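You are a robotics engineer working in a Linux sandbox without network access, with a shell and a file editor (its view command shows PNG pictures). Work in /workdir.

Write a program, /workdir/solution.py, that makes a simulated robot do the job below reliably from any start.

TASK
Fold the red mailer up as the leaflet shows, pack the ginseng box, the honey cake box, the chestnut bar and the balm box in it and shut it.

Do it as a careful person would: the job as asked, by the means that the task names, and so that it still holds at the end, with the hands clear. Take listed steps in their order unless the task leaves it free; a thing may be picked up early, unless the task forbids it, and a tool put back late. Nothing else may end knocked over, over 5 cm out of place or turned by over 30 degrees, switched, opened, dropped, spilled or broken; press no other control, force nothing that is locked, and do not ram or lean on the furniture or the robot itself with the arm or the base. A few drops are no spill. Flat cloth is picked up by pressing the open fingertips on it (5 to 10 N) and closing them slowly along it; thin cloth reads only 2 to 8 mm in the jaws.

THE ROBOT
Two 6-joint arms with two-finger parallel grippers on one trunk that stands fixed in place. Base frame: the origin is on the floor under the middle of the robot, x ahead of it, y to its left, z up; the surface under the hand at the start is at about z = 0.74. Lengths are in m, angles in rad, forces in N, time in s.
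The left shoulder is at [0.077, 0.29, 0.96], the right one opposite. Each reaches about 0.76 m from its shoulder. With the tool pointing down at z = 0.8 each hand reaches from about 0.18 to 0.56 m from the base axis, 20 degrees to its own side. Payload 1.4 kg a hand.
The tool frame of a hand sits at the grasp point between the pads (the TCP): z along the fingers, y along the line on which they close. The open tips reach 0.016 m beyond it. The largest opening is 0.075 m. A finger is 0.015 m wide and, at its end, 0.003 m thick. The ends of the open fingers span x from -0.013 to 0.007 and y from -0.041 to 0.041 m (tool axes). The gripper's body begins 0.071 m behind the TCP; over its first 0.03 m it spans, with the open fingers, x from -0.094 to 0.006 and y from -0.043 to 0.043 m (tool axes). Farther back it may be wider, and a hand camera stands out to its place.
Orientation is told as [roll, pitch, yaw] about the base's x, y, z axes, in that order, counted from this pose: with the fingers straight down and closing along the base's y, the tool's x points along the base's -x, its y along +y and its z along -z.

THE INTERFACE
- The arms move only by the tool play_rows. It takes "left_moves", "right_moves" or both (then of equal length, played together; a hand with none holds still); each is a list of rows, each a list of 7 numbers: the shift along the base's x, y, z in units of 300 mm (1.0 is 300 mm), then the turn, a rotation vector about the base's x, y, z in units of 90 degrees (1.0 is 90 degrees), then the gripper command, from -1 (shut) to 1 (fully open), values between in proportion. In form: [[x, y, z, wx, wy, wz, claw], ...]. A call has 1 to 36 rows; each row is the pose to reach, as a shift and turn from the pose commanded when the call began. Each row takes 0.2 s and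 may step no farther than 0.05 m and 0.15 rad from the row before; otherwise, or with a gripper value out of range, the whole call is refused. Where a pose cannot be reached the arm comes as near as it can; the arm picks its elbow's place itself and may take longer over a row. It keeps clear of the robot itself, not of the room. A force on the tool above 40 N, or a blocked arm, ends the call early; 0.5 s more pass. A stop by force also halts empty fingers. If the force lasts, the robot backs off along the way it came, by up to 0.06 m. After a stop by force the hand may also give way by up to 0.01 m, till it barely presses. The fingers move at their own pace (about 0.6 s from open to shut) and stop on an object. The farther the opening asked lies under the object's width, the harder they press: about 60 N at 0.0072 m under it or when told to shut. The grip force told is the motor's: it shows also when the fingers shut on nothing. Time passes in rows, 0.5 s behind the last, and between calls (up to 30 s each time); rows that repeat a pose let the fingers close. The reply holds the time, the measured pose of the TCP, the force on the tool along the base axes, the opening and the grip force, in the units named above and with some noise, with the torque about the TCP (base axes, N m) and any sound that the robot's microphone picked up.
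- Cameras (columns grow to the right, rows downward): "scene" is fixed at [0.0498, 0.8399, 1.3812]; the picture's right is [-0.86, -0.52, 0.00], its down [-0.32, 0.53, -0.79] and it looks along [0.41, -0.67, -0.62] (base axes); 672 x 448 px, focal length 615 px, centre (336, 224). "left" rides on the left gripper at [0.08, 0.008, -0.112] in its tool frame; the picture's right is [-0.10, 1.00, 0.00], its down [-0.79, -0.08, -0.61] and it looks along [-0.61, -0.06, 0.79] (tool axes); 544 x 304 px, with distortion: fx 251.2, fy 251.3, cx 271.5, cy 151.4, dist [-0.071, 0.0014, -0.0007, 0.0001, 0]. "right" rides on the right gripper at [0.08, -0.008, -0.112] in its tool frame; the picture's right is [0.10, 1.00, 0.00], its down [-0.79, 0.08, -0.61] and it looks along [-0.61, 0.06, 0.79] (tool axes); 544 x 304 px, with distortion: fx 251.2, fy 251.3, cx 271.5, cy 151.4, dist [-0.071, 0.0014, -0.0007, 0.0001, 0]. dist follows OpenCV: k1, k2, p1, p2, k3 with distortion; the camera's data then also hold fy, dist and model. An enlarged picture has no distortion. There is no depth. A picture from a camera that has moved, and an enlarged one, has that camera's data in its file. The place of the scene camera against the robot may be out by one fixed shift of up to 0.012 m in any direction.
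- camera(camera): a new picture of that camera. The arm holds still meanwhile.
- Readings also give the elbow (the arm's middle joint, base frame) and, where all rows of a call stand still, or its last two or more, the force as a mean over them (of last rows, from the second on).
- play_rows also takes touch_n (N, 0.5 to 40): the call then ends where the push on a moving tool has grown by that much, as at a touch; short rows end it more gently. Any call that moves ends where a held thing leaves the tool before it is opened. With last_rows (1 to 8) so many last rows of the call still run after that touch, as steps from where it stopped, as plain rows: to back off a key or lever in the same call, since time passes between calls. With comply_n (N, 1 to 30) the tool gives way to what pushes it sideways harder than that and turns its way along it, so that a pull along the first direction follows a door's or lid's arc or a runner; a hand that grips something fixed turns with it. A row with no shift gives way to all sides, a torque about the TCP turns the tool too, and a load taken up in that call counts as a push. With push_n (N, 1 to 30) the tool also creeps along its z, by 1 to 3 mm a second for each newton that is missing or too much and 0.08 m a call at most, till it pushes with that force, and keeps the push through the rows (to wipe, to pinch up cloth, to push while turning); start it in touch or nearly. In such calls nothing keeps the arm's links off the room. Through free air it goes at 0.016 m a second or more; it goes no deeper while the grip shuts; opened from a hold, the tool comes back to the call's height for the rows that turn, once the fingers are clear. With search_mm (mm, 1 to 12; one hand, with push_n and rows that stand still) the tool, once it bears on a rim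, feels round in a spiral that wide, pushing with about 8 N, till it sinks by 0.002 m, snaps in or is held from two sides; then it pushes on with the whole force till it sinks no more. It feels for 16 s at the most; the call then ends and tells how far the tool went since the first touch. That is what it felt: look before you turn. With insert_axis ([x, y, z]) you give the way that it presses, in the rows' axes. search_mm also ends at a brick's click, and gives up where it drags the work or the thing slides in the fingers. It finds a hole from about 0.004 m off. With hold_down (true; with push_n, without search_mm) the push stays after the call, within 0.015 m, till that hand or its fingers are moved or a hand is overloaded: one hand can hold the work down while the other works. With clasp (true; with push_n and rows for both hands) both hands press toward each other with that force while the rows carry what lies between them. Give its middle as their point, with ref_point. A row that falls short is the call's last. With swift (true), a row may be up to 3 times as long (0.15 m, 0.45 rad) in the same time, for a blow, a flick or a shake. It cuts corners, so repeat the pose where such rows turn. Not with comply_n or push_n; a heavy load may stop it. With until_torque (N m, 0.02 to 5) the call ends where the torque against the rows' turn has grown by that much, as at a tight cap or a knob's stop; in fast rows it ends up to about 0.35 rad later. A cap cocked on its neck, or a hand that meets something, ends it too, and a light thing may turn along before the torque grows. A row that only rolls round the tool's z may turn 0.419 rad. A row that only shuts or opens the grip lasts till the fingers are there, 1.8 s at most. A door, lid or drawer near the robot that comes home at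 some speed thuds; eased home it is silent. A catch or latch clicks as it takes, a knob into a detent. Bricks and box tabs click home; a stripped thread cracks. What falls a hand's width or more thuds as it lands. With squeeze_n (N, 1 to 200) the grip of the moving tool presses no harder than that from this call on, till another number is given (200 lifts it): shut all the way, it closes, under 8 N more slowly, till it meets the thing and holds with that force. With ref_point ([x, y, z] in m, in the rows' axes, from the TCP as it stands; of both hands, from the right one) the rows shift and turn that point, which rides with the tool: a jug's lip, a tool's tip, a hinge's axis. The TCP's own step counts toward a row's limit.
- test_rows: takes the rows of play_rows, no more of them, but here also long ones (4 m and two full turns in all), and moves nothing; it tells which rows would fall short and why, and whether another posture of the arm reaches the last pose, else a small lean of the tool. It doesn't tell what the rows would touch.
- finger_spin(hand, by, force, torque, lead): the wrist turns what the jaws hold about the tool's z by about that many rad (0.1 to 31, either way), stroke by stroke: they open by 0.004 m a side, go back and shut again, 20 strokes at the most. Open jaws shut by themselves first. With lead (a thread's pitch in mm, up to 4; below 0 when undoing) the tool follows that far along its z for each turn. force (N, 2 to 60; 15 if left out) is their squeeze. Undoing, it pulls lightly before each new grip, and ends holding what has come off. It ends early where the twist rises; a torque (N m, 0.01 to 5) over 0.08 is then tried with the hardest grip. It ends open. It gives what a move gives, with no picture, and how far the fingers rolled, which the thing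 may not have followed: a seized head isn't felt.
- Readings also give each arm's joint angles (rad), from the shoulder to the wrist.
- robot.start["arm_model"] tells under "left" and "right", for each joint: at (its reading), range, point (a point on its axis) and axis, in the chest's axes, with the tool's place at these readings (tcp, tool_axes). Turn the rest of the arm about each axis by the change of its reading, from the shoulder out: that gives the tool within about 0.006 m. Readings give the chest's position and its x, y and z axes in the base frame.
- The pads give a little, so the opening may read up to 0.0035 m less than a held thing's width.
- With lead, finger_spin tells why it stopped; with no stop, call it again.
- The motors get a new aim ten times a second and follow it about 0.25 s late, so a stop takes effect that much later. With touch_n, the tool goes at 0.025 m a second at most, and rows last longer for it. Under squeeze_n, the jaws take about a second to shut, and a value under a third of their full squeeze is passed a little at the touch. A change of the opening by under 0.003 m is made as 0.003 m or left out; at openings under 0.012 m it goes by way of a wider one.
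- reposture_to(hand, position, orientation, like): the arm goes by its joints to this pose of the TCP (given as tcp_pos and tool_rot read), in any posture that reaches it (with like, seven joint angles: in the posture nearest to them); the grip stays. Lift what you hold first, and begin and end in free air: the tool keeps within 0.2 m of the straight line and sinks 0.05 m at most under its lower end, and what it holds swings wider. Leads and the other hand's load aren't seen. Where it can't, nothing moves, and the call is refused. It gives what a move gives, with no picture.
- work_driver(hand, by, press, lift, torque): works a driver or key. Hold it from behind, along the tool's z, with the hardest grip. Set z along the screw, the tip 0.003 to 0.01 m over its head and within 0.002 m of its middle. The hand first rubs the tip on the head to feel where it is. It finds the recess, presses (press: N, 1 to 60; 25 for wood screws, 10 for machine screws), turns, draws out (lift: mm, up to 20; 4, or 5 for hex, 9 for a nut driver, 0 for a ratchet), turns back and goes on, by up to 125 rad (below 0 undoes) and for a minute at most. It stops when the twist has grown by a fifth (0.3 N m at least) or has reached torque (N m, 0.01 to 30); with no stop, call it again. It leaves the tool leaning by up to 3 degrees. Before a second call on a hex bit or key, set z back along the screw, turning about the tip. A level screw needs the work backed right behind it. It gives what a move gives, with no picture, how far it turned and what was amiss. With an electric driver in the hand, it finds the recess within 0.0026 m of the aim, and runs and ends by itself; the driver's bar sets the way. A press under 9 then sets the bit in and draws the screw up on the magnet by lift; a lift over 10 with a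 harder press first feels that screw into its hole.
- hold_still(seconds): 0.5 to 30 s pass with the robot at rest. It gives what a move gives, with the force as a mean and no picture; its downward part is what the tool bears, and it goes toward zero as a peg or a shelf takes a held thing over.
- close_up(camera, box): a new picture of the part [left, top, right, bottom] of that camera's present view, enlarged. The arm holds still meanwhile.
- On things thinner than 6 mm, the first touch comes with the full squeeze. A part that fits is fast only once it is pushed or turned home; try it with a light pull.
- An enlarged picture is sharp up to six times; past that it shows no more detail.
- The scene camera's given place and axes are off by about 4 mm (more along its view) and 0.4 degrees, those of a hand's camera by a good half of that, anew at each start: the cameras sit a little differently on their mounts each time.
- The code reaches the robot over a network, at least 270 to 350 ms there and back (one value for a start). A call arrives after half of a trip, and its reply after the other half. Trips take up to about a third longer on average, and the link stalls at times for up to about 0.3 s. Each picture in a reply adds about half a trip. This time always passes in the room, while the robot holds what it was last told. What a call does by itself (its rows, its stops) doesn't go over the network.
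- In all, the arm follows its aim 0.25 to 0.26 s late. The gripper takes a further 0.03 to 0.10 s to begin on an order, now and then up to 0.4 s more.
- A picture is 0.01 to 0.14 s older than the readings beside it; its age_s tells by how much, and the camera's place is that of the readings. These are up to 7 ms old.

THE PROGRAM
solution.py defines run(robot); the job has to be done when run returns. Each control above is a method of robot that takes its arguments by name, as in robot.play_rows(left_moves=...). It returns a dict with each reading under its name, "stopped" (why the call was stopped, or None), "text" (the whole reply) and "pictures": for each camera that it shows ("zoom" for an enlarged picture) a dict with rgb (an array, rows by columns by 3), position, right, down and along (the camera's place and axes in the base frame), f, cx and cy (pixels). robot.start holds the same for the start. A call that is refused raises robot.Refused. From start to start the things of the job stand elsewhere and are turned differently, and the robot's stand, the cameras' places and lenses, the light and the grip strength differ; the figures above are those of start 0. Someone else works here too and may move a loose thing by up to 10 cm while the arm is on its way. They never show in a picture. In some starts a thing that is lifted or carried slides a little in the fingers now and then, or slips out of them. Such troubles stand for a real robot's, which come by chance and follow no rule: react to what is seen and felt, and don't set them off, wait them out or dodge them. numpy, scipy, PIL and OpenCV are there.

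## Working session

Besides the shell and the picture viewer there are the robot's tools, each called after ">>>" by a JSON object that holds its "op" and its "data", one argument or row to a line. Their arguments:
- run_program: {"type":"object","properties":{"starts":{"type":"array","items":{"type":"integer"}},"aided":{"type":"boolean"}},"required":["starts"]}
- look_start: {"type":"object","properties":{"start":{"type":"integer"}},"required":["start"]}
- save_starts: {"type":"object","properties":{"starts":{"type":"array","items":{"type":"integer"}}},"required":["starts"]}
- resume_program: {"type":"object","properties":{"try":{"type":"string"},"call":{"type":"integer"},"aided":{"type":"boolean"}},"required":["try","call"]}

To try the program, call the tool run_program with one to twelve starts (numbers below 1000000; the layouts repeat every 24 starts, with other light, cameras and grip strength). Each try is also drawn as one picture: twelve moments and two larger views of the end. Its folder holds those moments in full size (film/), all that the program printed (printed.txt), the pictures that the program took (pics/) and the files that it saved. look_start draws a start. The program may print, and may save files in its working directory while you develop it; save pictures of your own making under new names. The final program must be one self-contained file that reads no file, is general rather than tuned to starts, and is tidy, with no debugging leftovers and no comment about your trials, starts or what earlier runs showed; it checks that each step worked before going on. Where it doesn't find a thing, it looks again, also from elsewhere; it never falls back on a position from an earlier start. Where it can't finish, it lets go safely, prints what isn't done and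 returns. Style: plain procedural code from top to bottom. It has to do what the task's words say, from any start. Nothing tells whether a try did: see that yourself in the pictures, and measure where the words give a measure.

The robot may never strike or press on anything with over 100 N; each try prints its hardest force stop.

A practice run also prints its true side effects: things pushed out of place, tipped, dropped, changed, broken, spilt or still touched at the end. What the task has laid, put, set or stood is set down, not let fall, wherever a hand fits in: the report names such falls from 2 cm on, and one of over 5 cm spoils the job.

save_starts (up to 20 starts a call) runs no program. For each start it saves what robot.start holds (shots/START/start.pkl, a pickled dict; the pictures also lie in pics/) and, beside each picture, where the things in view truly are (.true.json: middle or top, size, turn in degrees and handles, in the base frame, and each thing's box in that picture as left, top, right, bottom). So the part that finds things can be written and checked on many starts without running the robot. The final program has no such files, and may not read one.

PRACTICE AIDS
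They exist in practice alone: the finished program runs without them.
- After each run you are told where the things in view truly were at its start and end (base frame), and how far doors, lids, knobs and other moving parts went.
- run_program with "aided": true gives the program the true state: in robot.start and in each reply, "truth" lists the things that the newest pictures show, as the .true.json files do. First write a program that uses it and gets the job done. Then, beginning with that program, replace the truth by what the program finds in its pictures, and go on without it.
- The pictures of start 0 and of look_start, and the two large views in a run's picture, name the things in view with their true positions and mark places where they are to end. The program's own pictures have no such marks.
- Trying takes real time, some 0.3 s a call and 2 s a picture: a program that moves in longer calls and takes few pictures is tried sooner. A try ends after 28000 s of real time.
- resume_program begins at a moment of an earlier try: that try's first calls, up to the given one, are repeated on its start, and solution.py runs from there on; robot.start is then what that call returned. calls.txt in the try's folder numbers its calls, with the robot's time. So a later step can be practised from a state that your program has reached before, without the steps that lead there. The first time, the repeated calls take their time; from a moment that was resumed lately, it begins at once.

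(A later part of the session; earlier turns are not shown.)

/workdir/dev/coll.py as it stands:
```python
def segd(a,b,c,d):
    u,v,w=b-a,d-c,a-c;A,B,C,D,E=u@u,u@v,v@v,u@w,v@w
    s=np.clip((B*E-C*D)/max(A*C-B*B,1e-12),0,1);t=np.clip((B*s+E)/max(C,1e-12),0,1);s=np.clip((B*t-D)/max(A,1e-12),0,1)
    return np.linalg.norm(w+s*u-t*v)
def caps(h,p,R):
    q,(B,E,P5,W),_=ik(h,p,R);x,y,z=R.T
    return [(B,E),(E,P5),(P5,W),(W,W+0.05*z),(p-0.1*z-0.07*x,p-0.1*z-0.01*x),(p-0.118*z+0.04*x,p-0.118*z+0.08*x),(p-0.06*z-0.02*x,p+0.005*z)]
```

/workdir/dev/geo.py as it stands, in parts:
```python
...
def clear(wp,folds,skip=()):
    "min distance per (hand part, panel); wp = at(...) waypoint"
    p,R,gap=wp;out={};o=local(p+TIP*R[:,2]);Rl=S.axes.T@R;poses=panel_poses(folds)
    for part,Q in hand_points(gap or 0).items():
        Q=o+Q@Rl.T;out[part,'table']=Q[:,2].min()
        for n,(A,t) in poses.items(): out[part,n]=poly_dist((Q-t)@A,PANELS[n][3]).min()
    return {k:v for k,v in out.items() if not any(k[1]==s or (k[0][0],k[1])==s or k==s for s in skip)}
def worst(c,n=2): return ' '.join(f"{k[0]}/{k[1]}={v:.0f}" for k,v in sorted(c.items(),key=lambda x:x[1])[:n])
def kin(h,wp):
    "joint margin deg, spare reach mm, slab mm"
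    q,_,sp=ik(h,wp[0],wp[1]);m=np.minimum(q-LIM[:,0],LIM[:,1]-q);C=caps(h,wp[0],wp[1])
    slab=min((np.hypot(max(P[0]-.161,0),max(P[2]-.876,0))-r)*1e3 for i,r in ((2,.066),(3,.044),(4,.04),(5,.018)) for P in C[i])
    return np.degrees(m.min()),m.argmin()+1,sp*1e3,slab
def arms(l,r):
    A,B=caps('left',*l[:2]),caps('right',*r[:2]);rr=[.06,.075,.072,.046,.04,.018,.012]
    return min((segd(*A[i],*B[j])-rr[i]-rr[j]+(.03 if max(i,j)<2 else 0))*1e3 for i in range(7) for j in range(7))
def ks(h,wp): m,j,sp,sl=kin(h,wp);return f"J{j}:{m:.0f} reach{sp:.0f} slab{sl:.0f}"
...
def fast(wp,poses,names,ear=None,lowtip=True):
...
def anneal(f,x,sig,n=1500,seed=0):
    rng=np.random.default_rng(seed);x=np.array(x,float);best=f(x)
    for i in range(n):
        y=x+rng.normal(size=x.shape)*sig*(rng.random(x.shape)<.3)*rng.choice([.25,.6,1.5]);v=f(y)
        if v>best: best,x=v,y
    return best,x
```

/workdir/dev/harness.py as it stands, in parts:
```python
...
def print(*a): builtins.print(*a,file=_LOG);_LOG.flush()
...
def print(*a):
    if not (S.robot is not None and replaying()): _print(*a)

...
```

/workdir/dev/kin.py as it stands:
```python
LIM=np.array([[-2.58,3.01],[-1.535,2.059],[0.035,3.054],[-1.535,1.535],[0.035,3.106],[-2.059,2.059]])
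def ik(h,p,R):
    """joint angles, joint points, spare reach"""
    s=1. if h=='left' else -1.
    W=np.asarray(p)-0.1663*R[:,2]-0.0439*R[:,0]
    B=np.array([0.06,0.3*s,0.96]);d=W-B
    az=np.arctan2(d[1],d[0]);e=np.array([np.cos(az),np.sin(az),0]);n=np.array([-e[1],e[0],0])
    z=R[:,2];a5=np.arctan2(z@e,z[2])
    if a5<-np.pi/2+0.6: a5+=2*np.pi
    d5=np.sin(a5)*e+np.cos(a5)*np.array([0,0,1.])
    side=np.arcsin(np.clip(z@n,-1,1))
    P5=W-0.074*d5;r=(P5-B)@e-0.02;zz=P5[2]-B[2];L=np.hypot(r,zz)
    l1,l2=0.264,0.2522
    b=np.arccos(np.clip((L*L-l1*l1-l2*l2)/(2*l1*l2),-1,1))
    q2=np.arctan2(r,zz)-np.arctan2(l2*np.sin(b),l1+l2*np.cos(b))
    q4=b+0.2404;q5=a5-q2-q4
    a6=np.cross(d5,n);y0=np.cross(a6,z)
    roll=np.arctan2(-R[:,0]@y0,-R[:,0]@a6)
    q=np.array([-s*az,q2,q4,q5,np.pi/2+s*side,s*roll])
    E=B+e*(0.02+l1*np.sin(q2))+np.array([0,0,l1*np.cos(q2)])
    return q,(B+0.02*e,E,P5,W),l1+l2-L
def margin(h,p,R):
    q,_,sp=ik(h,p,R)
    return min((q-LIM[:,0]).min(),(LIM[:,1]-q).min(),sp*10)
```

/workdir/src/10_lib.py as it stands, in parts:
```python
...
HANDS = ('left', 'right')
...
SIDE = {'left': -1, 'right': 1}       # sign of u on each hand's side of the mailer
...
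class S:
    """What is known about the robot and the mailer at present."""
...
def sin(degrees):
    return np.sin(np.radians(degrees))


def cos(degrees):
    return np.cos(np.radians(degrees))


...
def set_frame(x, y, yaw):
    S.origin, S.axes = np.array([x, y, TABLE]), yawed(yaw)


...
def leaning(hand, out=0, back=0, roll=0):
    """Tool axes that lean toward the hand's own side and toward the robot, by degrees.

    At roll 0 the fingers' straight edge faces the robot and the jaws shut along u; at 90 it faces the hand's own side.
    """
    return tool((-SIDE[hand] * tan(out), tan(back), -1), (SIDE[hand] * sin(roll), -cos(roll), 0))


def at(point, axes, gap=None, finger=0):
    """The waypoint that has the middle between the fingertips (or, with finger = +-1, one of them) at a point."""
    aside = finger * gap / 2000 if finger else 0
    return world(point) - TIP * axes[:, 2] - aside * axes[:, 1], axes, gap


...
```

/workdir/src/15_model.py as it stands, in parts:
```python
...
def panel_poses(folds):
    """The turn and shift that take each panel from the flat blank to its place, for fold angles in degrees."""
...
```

```bash
cd /workdir; cut -c1-230 runs/049*/log.txt | sed 's/ rbe=89 rfe=92//; s/ row=36 rwt=1//'
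```

```text
resumed (np.float64(0.00019999999999997797), '/workdir/runs/048_start9/rec.idx', 178)
down #178 l[-217 -48  19] lag[ 0 -0 0] F[-1.3 -0.2 1.5] r[ 63 -70 42] lag[ 6 -2 -6] F[ 2.5 -0.2 15.9] o2.5 g54 T0.19 fw=90 lfe=90 liw=6 low=11 lwt=7 riw=1 |M[ 2. -3.  2.] -0
raised #179 l[-121 -16 106] lag[3 1 3] F[-0.1 1.8 0.1] fw=90 lbe=90 lfe=90 liw=6 low=79 lwt=7 |M[ 2. -3.  2.] -0
nudged #182 l[-140  67 129] lag[ 2 -0 1] F[-0.9 1.5 0.7] fw=90 lbe=90 liw=1 llw=2 low=36 lwt=1 riw=1 |M[ 2. -3.  2.] -0
left alone #184 l[-229  18 132] lag[ 4 2 -2] F[-0.5 1.3 -1.2] bw=88 fw=90 liw=1 llw=2 lwt=1 riw=1 |M[ 2. -3.  2.] -0
raised #186 l[-120 -16 106] lag[2 1 4] F[-0.4 -1.2 -0.6] r[ 63 -70 42] lag[ 7 -3 -6] F[ 1.2 -0.8 15 ] o2.5 g54 T0.15 fw=90 lbe=90 lfe=90 liw=3 llw=1 low=82 lwt=4 |M[ 2. -3.  2.] -0
rolled #188 l[-105 -12  76] lag[ 4 0 -0] F[-1.2 -0.9 2.6] o74.5 r[ 63 -70 42] lag[ 7 -3 -6] F[ 2.2 -1 12.2] o2.5 g54 T0.14 fw=90 lbe=90 lfe=90 liw=13 llw=1 low=90 lwt=67 |M[ 2. -3.  1.] -0
over #189 l[-101 -10  48] lag[-0 -2 -2] F[-1 -1.3 3.8] o74.9 fw=90 lbe=90 lfe=90 liw=17 llw=1 low=90 lwt=100 |M[ 2. -3.  1.] -0
half #190 l[-90 -8 34] lag[-4 -4 -2] F[-0.5 -0.8 2.9] o38.9 fw=90 lbe=90 lfe=90 liw=37 llw=1 low=90 lwt=99 |M[ 2. -3.  1.] -0
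deep #191 l[-93 -8 20] lag[-4 -4 -2] F[0.4 0.3 3.6] o33.1 bw=88 fw=90 lbe=90 lfe=90 liw=53 low=90 lwt=99 |M[ 2. -3.  1.] -0
   !! stopped in row 6 (left hand): the held thing left the tool; the commanded pose is now the measured one
leant #192 l[-95 15 21] lag[0 0 0] F[-1.3 -1.6 1.5] o25.6 g8 T-0.02 bw=88 fw=89 lbe=90 lfe=90 liw=64 low=89 lwt=97 |M[ 4. 10.  1.] -4
   !! stopped in row 3 (left hand): the held thing left the tool; the commanded pose is now the measured one
gap20 #193 l[-103  24  27] lag[0 0 0] F[-2.6 -1.6 -0.1] o12.2 g12 T-0.14 fw=87 lbe=90 lfe=90 liw=107 llw=1 low=90 lwt=69 rbe=88 rfe=92 |M[ 2. 18.  3.] -3 tilt1
   !! stopped in row 3 (left hand): the held thing left the tool; the commanded pose is now the measured one
gap15 #194 l[-103  25  28] lag[0 0 0] F[-0.6 -0.2 0.6] o15.1 fw=86 lbe=90 lfe=90 liw=101 llw=1 low=89 lwt=72 rbe=88 rfe=92 |M[ 1. 19.  3.] -3 tilt1
   !! stopped in row 3 (left hand): the held thing left the tool; the commanded pose is now the measured one
gap11 #195 l[-105  26  28] lag[0 0 0] F[ 0.4 -1.5 -0.1] o10.8 fw=86 lbe=90 lfe=90 liw=103 llw=1 low=90 lwt=76 rbe=88 rfe=92 |M[ 1. 19.  3.] -3 tilt1
   !! heard: click, click
touched #199 l[-100  30  21] lag[-0 0 0] F[-0.3 -1.9 2 ] o10.8 fw=86 lbe=90 lfe=90 liw=98 llw=1 low=90 lwt=82 rbe=88 rfe=92 |M[ 6. 21.  2.] -3
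pressed12 #200 l[-100  29  19] lag[ -8 -11 -14] F[-2.2 -5.2 20.5] o11.2 fw=86 lbe=90 lfe=90 liw=98 llw=1 low=90 lwt=82 rbe=88 rfe=92 |M[ 6. 21.  1.] -3
pressed22 #201 l[-101  27  15] lag[-14 -19 -22] F[-2.2 -8.5 28.2] o11.2 fw=86 lbe=90 lfe=90 liw=98 llw=1 low=90 lwt=82 rbe=88 rfe=92 |M[ 6. 21.  1.] -3
eased #203 l[-103  25  28] lag[-2 3 4] F[-0.1 -0.8 -0.5] o10.8 fw=88 lbe=90 lfe=90 liw=97 llw=1 low=90 lwt=82 rbe=88 rfe=92 |M[ 4. 18.  3.] -2 tilt2
opened #204 l[-102  27  30] lag[1 1 2] F[-0.3 -1 -0.1] o26.6 fw=88 lbe=90 lfe=90 liw=97 llw=1 low=90 lwt=82 rbe=88 rfe=92 |M[ 4. 18.  3.] -2 tilt2
touched #208 l[-105  28  24] lag[0 0 0] F[-0 -0.3 -0.9] o13.7 fw=87 lbe=90 lfe=90 liw=94 llw=1 low=90 lwt=85 rbe=88 rfe=92 |M[ 2. 14.  2.] -1
pressed12 #209 l[-104  27  20] lag[ -8 -11 -12] F[ 0.1 -4.2 16.5] o13.7 fw=87 lbe=90 lfe=90 liw=89 llw=1 low=90 lwt=90 rbe=88 rfe=92 |M[ 2. 14.  1.] -1
pressed22 #210 l[-106  25  15] lag[-14 -19 -20] F[-2.9 -7.7 28.7] o14.0 fw=87 lbe=90 lfe=90 liw=89 llw=1 low=90 lwt=90 rbe=88 rfe=92 |M[ 2. 14.  1.] -1
eased #212 l[-104  26  30] lag[0 2 2] F[-0  1.1 -1.1] o13.7 fw=88 lbe=90 lfe=90 liw=88 llw=1 low=90 lwt=91 rbe=88 rfe=92 |M[ 2. 14.  3.] -0 tilt1
opened #213 l[-101  26  30] lag[-1 2 2] F[ 0.2 -0.4 0.8] o26.6 fw=88 lbe=90 lfe=90 liw=88 llw=1 low=90 lwt=91 rbe=88 rfe=92 |M[ 2. 14.  3.] -0 tilt1
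off #214 l[-106  19  98] lag[1 1 2] F[ 0.3 0.1 -1.4] o33.8 fw=88 lbe=90 lfe=90 liw=88 llw=1 low=90 lwt=91 rbe=88 rfe=92 |M[ 1. 14.  3.] -0 tilt1
look #219 err [ 0.6  1.8 -0.3] sd [0.8 1.4 0.2] [157, 61, 132] back=88/88 left outer=89/90
nudged #228 r[138 69 130] lag[ 0 -2 0] F[-0.4 1.3 -0.4] fw=89 lbe=90 lfe=90 liw=88 low=90 lwt=91 rbe=88 riw=1 rlw=4 |M[ 2. -2.  2.] 0
left alone #230 r[227 18 129] lag[-2 2 1] F[ 1  1.2 -0.4] bw=90 fw=89 lbe=90 lfe=90 liw=88 low=90 lwt=91 riw=1 rlw=1 |M[ 2. -2.  2.] 0
raised #232 l[-65 -70 41] lag[-11 -6 -5] F[-0.1 -1.1 12.4] o2.5 g54 T-0.13 r[121 -15 109] lag[-2 0 1] F[1 1.8 0.2] fw=89 lfe=90 liw=88 low=90 lwt=91 riw=3 rlw=1 row=83 rwt=4 |M[ 2. -2.  2.] 0
rolled #234 l[-65 -70 41] lag[-11 -6 -5] F[-0.4 -0.3 13.3] o2.5 g54 T0.07 r[105 -12 77] lag[-4 -0 -1] F[ 2.2 -2.1 2.6] o74.9 fw=89 lfe=90 liw=88 low=90 lwt=91 rbe=90 rfe=92 riw=13 rlw=1 row=90 rwt=68 |M[ 2. -2.  1.] 0
over #235 r[101 -9 48] lag[ 1 -3 -2] F[ 0.7 -1.1 3.2] o74.9 fw=89 lfe=90 liw=88 low=90 lwt=91 rbe=90 rfe=92 riw=14 rlw=1 row=90 rwt=99 |M[ 2. -2.  1.] 0
half #236 r[93 -8 35] lag[ 1 -4 -3] F[-0.2 0.3 3.4] o38.9 fw=89 lbe=90 lfe=90 liw=88 low=90 lwt=91 rbe=90 rfe=91 riw=37 row=90 rwt=99 |M[ 2. -2.  1.] 0
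deep #237 r[96 -8 20] lag[ 0 -4 -2] F[0.8 1.4 3.1] o31.0 fw=89 lbe=90 lfe=90 liw=88 low=90 lwt=91 rbe=90 rfe=91 riw=56 row=90 rwt=99 |M[ 2. -2.  1.] 0
leant #238 r[98 22 26] lag[2 6 4] F[-1.2 -1.3 -1.1] o26.6 fw=89 lbe=90 lfe=90 liw=88 low=90 lwt=91 rbe=90 rfe=90 riw=60 row=90 rwt=98 |M[-0.  1.  2.] 2
gap20 #239 r[99 23 26] lag[2 5 4] F[ 1.6 -2.7 2.1] o22.3 g22 T0.47 fw=89 lbe=90 lfe=90 liw=88 low=90 lwt=91 rbe=90 rfe=90 riw=71 row=90 rwt=91 |M[-0.  1.  2.] 2
gap15 #240 r[101 24 27] lag[2 4 3] F[ 1.3 -3.2 -0.1] o16.2 g8 T0.18 fw=89 lbe=90 lfe=90 liw=88 low=90 lwt=91 rbe=90 rfe=90 riw=95 row=90 rwt=76 |M[-1.  2.  2.] 2
gap11 #241 r[102 25 27] lag[3 3 3] F[ 0.7 -3.4 2 ] o13.7 g17 T0.24 fw=89 lbe=90 lfe=90 liw=88 low=90 lwt=91 rbe=90 rfe=90 riw=103 row=90 rwt=71 |M[-1.  2.  1.] 2
touched #245 r[102 25 27] lag[-0 -0 0] F[ 0.9 -1  1.6] o11.9 g9 T0.08 fw=89 lbe=90 lfe=90 liw=88 low=90 lwt=91 rbe=90 rfe=90 riw=106 row=90 rwt=70 |M[-1.  2.  1.] 2
pressed12 #246 r[103 24 24] lag[ 6 -14 -15] F[ 1.4 -5.2 12.4] o11.9 g9 T0.07 fw=89 lbe=90 lfe=90 liw=88 low=90 lwt=91 rbe=90 rfe=90 riw=106 row=90 rwt=70 |M[-1.  2.  1.] 2
pressed22 #247 r[104 24 21] lag[ 11 -27 -26] F[ 0.3 -3.1 17.7] o11.9 g8 T0.02 fw=89 lbe=90 lfe=90 liw=88 low=90 lwt=91 rbe=90 rfe=90 riw=106 row=90 rwt=70 |M[-1.  3.  1.] 2
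pressed32 #248 r[106 20 15] lag[ 16 -36 -33] F[ 2 -4.6 28.4] o11.9 g9 T0.07 fw=89 lbe=90 lfe=90 liw=88 low=90 lwt=91 rbe=90 rfe=90 riw=107 row=90 rwt=70 |M[-1.  3.  1.] 2
   !! stopped in row 12 (right hand): the held thing left the tool; the commanded pose is now the measured one
eased #250 r[106 21 23] lag[0 0 0] F[ 0.2 -0.2 0.6] o8.6 g54 T0.04 fw=88 lbe=90 lfe=90 liw=89 low=90 lwt=91 rbe=90 rfe=90 riw=106 row=90 rwt=74 |M[-0.  1.  2.] 0
opened #251 r[102 28 31] lag[-1 0 1] F[-0.4 1 -0.2] o27.4 fw=88 lfe=90 liw=89 low=90 lwt=91 rbe=90 rfe=90 riw=103 rlw=1 row=90 rwt=76 |M[-0.  1.  2.] 0
   !! heard: click, click
touched #255 r[105 30 25] lag[-0 0 -0] F[-0.4 1.2 -0.4] o14.4 fw=89 lfe=90 liw=89 low=90 lwt=91 rbe=90 rfe=90 riw=99 rlw=1 row=90 rwt=81 |M[-0.  1.  2.] 1
pressed12 #256 r[104 29 21] lag[ 7 -14 -15] F[ 2.2 -7.1 20.5] o14.8 fw=89 lbe=90 lfe=90 liw=89 low=90 lwt=91 rbe=90 rfe=90 riw=90 row=90 rwt=90 |M[-0.  1.  1.] 1
pressed22 #257 r[106 27 17] lag[ 11 -25 -25] F[ 1 -9.7 27.7] o14.8 fw=89 lbe=90 lfe=90 liw=89 low=90 lwt=91 rbe=90 rfe=90 riw=90 row=90 rwt=90 |M[-0.  2.  1.] 1
   !! stopped in row 3 (right hand): the force on the tool passed its limit at 43 N (the readings are from after the stop); the commanded pose is 
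eased #260 r[106 20 21] lag[-3 8 11] F[ 0  0.4 -0.8] o14.4 fw=89 lbe=90 lfe=90 liw=89 low=90 lwt=91 rbe=90 rfe=90 riw=89 row=90 rwt=90 |M[-0.  2.  2.] 1
opened #261 r[105 20 21] lag[-4 8 11] F[ 0.4 -0.1 0.1] o27.4 fw=89 lbe=90 lfe=90 liw=89 low=90 lwt=91 rbe=90 rfe=90 riw=89 row=90 rwt=90 |M[-0.  2.  2.] 1
off #262 r[109 13 90] lag[-4 7 10] F[ 0.1 0.5 -0.7] o33.5 fw=89 lfe=90 liw=89 low=90 lwt=91 rbe=90 rfe=90 riw=89 rlw=1 row=90 rwt=90 |M[-0.  2.  2.] 1
look #267 err [ 2.2  0.1 -0. ] sd [0.9 1.6 0.2] [149, 102, 59] back=90/90 right outer=88/90
right #268  fw=89 liw=89 low=90 lwt=91 rbe=90 rfe=90 riw=89 rlw=1 row=90 rwt=90 |M[-0. -2.  1.] 0
```

```bash
cd /workdir
sed -n 262,268p runs/049_start9/calls.txt; cat > tmp/t3.py <<'EOF'
exec(open('/workdir/dev/geo.py').read())
BOX={'front':89,'back':89,**{h+e:90 for h in HANDS for e in(' front ear',' back ear',' outer',' top',' inner')}}
for x0 in (.376,.40):
  set_frame(x0,-.007,-87);print(x0)
  for hand in HANDS:
    side=SIDE[hand]
    for u,z,out,roll in ((60,228,30,90),(65,228,45,90),(70,226,60,90),(72,222,75,90),(65,228,45,-90),(70,226,60,-90)):
        wp=at((side*u,68,z),leaning(hand,out,0,roll),30)
        print(hand[0],u,z,out,roll,worst(clear(wp,{**BOX,hand+' wing':90}),2),ks(hand,wp))
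set_frame(.385,-.007,-87)
hand='left'
for b,v,z in ((25,4,10),(28,4,10),(30,6,10),(28,4,29)):
    wp=at((-42,v,z),leaning(hand,0,b,0),58);print(b,v,z,worst(clear(wp,BOX,('base','table')),4),ks(hand,wp))
EOF
python3 tmp/t3.py
```

```text
262 574.4 s play_rows
263 576.0 s play_rows
264 577.2 s play_rows
265 577.6 s camera
266 578.1 s camera
267 578.6 s camera
268 579.5 s close_up
0.376
l 60 228 30 90 f+/flap=11 s+/flap=11 J4:21 reach54 slab300
l 65 228 45 90 f+/flap=11 s+/flap=11 J4:35 reach91 slab283
l 70 226 60 90 f+/flap=11 s+/flap=11 J5:32 reach129 slab267
l 72 222 75 90 f+/flap=11 s+/flap=11 J5:18 reach173 slab256
l 65 228 45 -90 s-/flap=11 f-/flap=11 J6:7 reach131 slab260
l 70 226 60 -90 s-/flap=11 f-/flap=11 J6:6 reach161 slab239
r 60 228 30 90 f-/flap=11 s-/flap=11 J4:15 reach43 slab310
r 65 228 45 90 f-/flap=11 s-/flap=11 J4:26 reach71 slab302
r 70 226 60 90 f-/flap=11 s-/flap=11 J5:29 reach98 slab290
r 72 222 75 90 f-/flap=11 s-/flap=11 J5:14 reach126 slab278
r 65 228 45 -90 s+/flap=11 f+/flap=11 J6:18 reach103 slab279
r 70 226 60 -90 s+/flap=11 f+/flap=11 J6:20 reach122 slab263
0.4
l 60 228 30 90 f+/flap=11 s+/flap=11 J4:16 reach35 slab320
l 65 228 45 90 f+/flap=11 s+/flap=11 J4:32 reach71 slab305
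l 70 226 60 90 f+/flap=11 s+/flap=11 J5:32 reach107 slab290
l 72 222 75 90 f+/flap=11 s+/flap=11 J5:18 reach150 slab275
l 65 228 45 -90 s-/flap=11 f-/flap=11 J6:8 reach109 slab282
l 70 226 60 -90 s-/flap=11 f-/flap=11 J6:7 reach138 slab261
r 60 228 30 90 f-/flap=11 s-/flap=11 J4:9 reach24 slab330
r 65 228 45 90 f-/flap=11 s-/flap=11 J4:21 reach51 slab323
r 70 226 60 90 f-/flap=11 s-/flap=11 J5:29 reach76 slab312
r 72 222 75 90 f-/flap=11 s-/flap=11 J5:14 reach102 slab298
r 65 228 45 -90 s+/flap=11 f+/flap=11 J6:19 reach80 slab301
r 70 226 60 -90 s+/flap=11 f+/flap=11 J6:21 reach98 slab285
25 4 10 s+/lid=8 s-/lid=8 s+/left wing=14 body/lid=15 J3:68 reach163 slab79
28 4 10 s+/lid=14 s-/lid=14 s+/left inner=15 s+/left top=15 J3:65 reach172 slab74
30 6 10 s+/left inner=15 s+/left top=15 s+/lid=16 s-/lid=16 J3:63 reach177 slab74
28 4 29 s+/lid=14 s-/lid=14 s+/left inner=17 s+/left top=17 J3:66 reach169 slab74
```

```bash
cd /workdir && cat > tmp/t5.py <<'EOF'
exec(open('/workdir/dev/geo.py').read())
import sys,time
BOX={'front':89,'back':89,**{h+e:90 for h in HANDS for e in(' front ear',' back ear',' outer',' top',' inner')}}
hand='right';side=1
K=[-25,0,45,90,125,165];A=[-25,0,20,45,70,90,110,125,145,165]
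def pt(angle, radius=42, z=148, behind=7): return (side * (97.5 + radius * cos(angle) + behind * sin(angle)),(67.5 - radius * sin(angle) + behind * cos(angle)), z)
PS={a:[panel_poses({**BOX,'right wing':max(a,0)})] for a in A}
def f(x,show=False):
    s=[]
    for a in A:
        l=[np.interp(a,K,x[:,i]) for i in range(3)];set_frame(.39,0,-88);wp=at(pt(a),leaning(hand,*l),0)
        c,e=fast(wp,PS[a],('lid','flap','right top'),'right wing',False);m,j,sp,sl=kin(hand,wp)
        ar=arms(at((-65,68,228),leaning('left',50,0,90),0),wp) if a>100 else 99
        s.append(min(c+(12 if a>150 else 0),e*3+6,m*1.2,sp,sl,ar-20,30))
        if show: print(a,np.round(l),round(c),round(e),ks(hand,wp),round(ar))
    s=np.array(s);return -np.log(np.exp(-s/3).mean())*3-.01*np.abs(np.diff(x,axis=0)).sum()
init={0:[(55,0,0),(55,0,0),(55,10,0),(50,25,0),(35,35,0),(20,40,0)],1:[(55,0,90),(55,0,90),(55,10,90),(50,25,90),(35,35,90),(20,40,90)]}[int(sys.argv[1])]
t=time.time();b,x=anneal(f,init,np.array([4,5,12]),600);print(b,np.round(x).tolist(),time.time()-t);f(x,True)
EOF
python3 tmp/t5.py 0 > tmp/o0.txt & python3 tmp/t5.py 1 > tmp/o1.txt; wait; cat tmp/o0.txt tmp/o1.txt
```

```text
26.673873792992083 [[64.0, 14.0, 18.0], [68.0, 12.0, 19.0], [61.0, 21.0, 15.0], [46.0, 22.0, -10.0], [14.0, 63.0, -9.0], [16.0, 76.0, -9.0]] 28.963922023773193
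-25 [64. 14. 18.] 34 11 J5:24 reach86 slab225 99
0 [68. 12. 19.] 37 6 J5:21 reach94 slab210 99
20 [65. 16. 18.] 38 8 J5:24 reach121 slab192 99
45 [61. 21. 15.] 37 12 J5:28 reach156 slab169 99
70 [53. 22.  1.] 36 15 J5:39 reach179 slab158 99
90 [ 46.  22. -10.] 32 17 J5:47 reach189 slab156 99
110 [28. 46. -9.] 45 15 J3:40 reach264 slab107 168
125 [14. 63. -9.] 118 18 J3:30 reach303 slab89 157
145 [15. 69. -9.] 28 23 J3:28 reach310 slab87 145
165 [16. 76. -9.] 16 27 J3:28 reach313 slab61 136
27.179296537959473 [[59.0, -1.0, 52.0], [67.0, -4.0, 53.0], [53.0, -1.0, 59.0], [45.0, 28.0, 78.0], [22.0, 60.0, 82.0], [22.0, 75.0, 82.0]] 25.537485361099243
-25 [59. -1. 52.] 36 13 J4:25 reach53 slab250 99
0 [67. -4. 53.] 38 7 J5:21 reach59 slab230 99
20 [61. -3. 56.] 36 9 J5:27 reach79 slab221 99
45 [53. -1. 59.] 36 14 J4:35 reach102 slab213 99
70 [49. 15. 70.] 32 10 J5:44 reach175 slab205 99
90 [45. 28. 78.] 153 9 J3:48 reach234 slab188 99
110 [32. 46. 80.] 154 8 J3:36 reach278 slab128 145
125 [22. 60. 82.] 150 14 J3:34 reach287 slab82 131
145 [22. 68. 82.] 28 21 J3:34 reach285 slab63 122
165 [22. 75. 82.] 16 27 J4:30 reach275 slab37 112
```

```bash
cd /workdir && cat > tmp/t3.py <<'EOF'
exec(open('/workdir/dev/geo.py').read())
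BOX={'front':89,'back':90,**{h+e:90 for h in HANDS for e in(' front ear',' back ear',' outer',' top',' inner',' wing')}}
def on(name,folds,u,v,off=0):
    A,t=panel_poses(folds)[name];return A@(u,v,1.5+off)+t,A
set_frame(.39,-.007,-87)
hold=at((105.5,-45,66),leaning('right',45,0,0),0)
print('hold',worst(clear(hold,{**BOX,'lid':50,'flap':55},('right top','right outer','right inner')),3),ks('right',hold))
for out in (50,60,70):
  for b in (0,30,60,80,100):
    F={**BOX,'flap':b};p,A=on('flap',F,-68,293);R0=leaning('left',out,0,90)
    A0=on('flap',BOX,0,0)[1];R=S.axes@A@A0.T@S.axes.T@R0
    wp=at(p,R,3);print(out,b,worst(clear(wp,F,('flap',)),2),ks('left',wp),round(arms(wp,hold)))
print('A')
for lid,lean in ((-8,(55,0,0)),(0,(55,0,0)),(25,(50,0,0)),(50,(40,0,0)),(50,(35,0,60)),(75,(35,0,0)),(90,(35,0,0))):
    F={**BOX,'lid':max(lid,0),'flap':55};p,A=on('lid',{**F,'lid':lid},-62,205,-8);wp=at(p,leaning('left',*lean),0)
    c=clear(wp,F);print(lid,lean,np.round(p),worst({k:v for k,v in c.items() if k[0][0]!='f'},2),ks('left',wp),round(arms(wp,hold)))
print('B')
for lid,b,lean in ((50,50,(25,15,0)),(50,70,(25,25,0)),(55,90,(25,40,0)),(58,110,(25,45,0)),(66,110,(25,45,0)),(74,108,(25,45,0)),(74,108,(35,45,60))):
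    F={**BOX,'lid':lid,'flap':b};p,A=on('flap',F,42,259+(36 if lid<70 else 24),-7);wp=at(p,leaning('right',*lean),0)
    a=at(on('lid',F,-62,205,-7)[0],leaning('left',35,0,0),0);tipf=on('flap',F,0,316)[0]
    c=clear(wp,F);print(lid,b,lean,np.round(p),'flap tip',np.round(tipf),worst({k:v for k,v in c.items() if k[0][0]!='f' or k[1]!='flap'},3),ks('right',wp),round(arms(a,wp)))
EOF
python3 tmp/t3.py
```

```text
hold f-/right front ear=2 f+/right front ear=3 f+/right wing=9 J5:43 reach195 slab99
50 0 f+/lid=28 f-/lid=28 J4:38 reach93 slab289 229
50 30 f+/lid=28 f-/lid=28 J3:54 reach209 slab226 225
50 60 f+/lid=28 f-/lid=28 J3:26 reach320 slab122 220
50 80 s-/left wing=21 f-/left wing=22 J4:9 reach364 slab41 215
50 100 s-/left wing=4 f-/left wing=13 J4:-31 reach351 slab-20 196
60 0 f+/lid=27 f-/lid=27 J5:32 reach117 slab280 230
60 30 f+/lid=27 f-/lid=27 J5:43 reach225 slab219 226
60 60 f+/lid=27 f-/lid=27 J3:25 reach323 slab115 221
60 80 s-/left wing=18 f-/left wing=21 J4:7 reach360 slab44 216
60 100 s-/left wing=3 f-/left wing=12 J4:-28 reach348 slab-4 210
70 0 f+/lid=27 f-/lid=27 J5:23 reach143 slab273 230
70 30 f+/lid=27 f-/lid=27 J5:31 reach237 slab202 226
70 60 f-/lid=27 f+/lid=27 J3:26 reach318 slab110 222
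70 80 s-/left wing=16 f-/left wing=19 J4:6 reach346 slab52 217
70 100 s-/left wing=2 f-/left wing=12 J4:-23 reach337 slab17 211
A
-8 (55, 0, 0) [-62.  85. 138.] s-/lid=11 s+/lid=11 J5:35 reach94 slab220 212
0 (55, 0, 0) [-62.  75. 140.] s-/lid=0 s+/lid=0 J5:36 reach104 slab211 207
25 (50, 0, 0) [-62.  42. 136.] s+/lid=6 s-/lid=8 J5:41 reach129 slab184 191
50 (40, 0, 0) [-62.  14. 119.] s+/lid=14 s-/lid=17 J5:51 reach143 slab159 175
50 (35, 0, 60) [-62.  14. 119.] s-/lid=16 s+/lid=17 J4:52 reach134 slab177 174
75 (35, 0, 0) [-62.  -4.  92.] s+/lid=21 s-/lid=24 J5:56 reach158 slab134 164
90 (35, 0, 0) [-62.  -9.  73.] s+/lid=23 s-/lid=26 J5:56 reach167 slab123 161
B
50 50 (25, 15, 0) [ 42. -69. 148.] flap tip [  0. -89. 138.] s-/flap=25 f-/lid=25 f+/lid=27 J3:56 reach204 slab108 122
50 70 (25, 25, 0) [ 42. -67. 136.] flap tip [  0. -82. 119.] s-/flap=21 f-/lid=22 f+/lid=22 J3:45 reach243 slab75 120
55 90 (25, 40, 0) [ 42. -66. 113.] flap tip [  0. -72.  92.] s-/flap=17 s-/lid=18 s+/flap=18 J3:30 reach302 slab19 116
58 110 (25, 45, 0) [ 42. -58.  99.] flap tip [  0. -55.  77.] s-/flap=8 s+/flap=8 s+/lid=8 J3:26 reach317 slab8 111
66 110 (25, 45, 0) [ 42. -61.  82.] flap tip [  0. -56.  60.] s-/flap=3 s+/flap=3 s+/lid=4 J3:24 reach326 slab4 111
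74 108 (25, 45, 0) [ 42. -64.  76.] flap tip [  0. -56.  43.] f+/lid=1 f-/lid=1 f-/front=5 J3:23 reach330 slab1 109
74 108 (35, 45, 60) [ 42. -64.  76.] flap tip [  0. -56.  43.] f+/front=5 f-/front=7 f-/lid=10 J3:22 reach335 slab35 110
```

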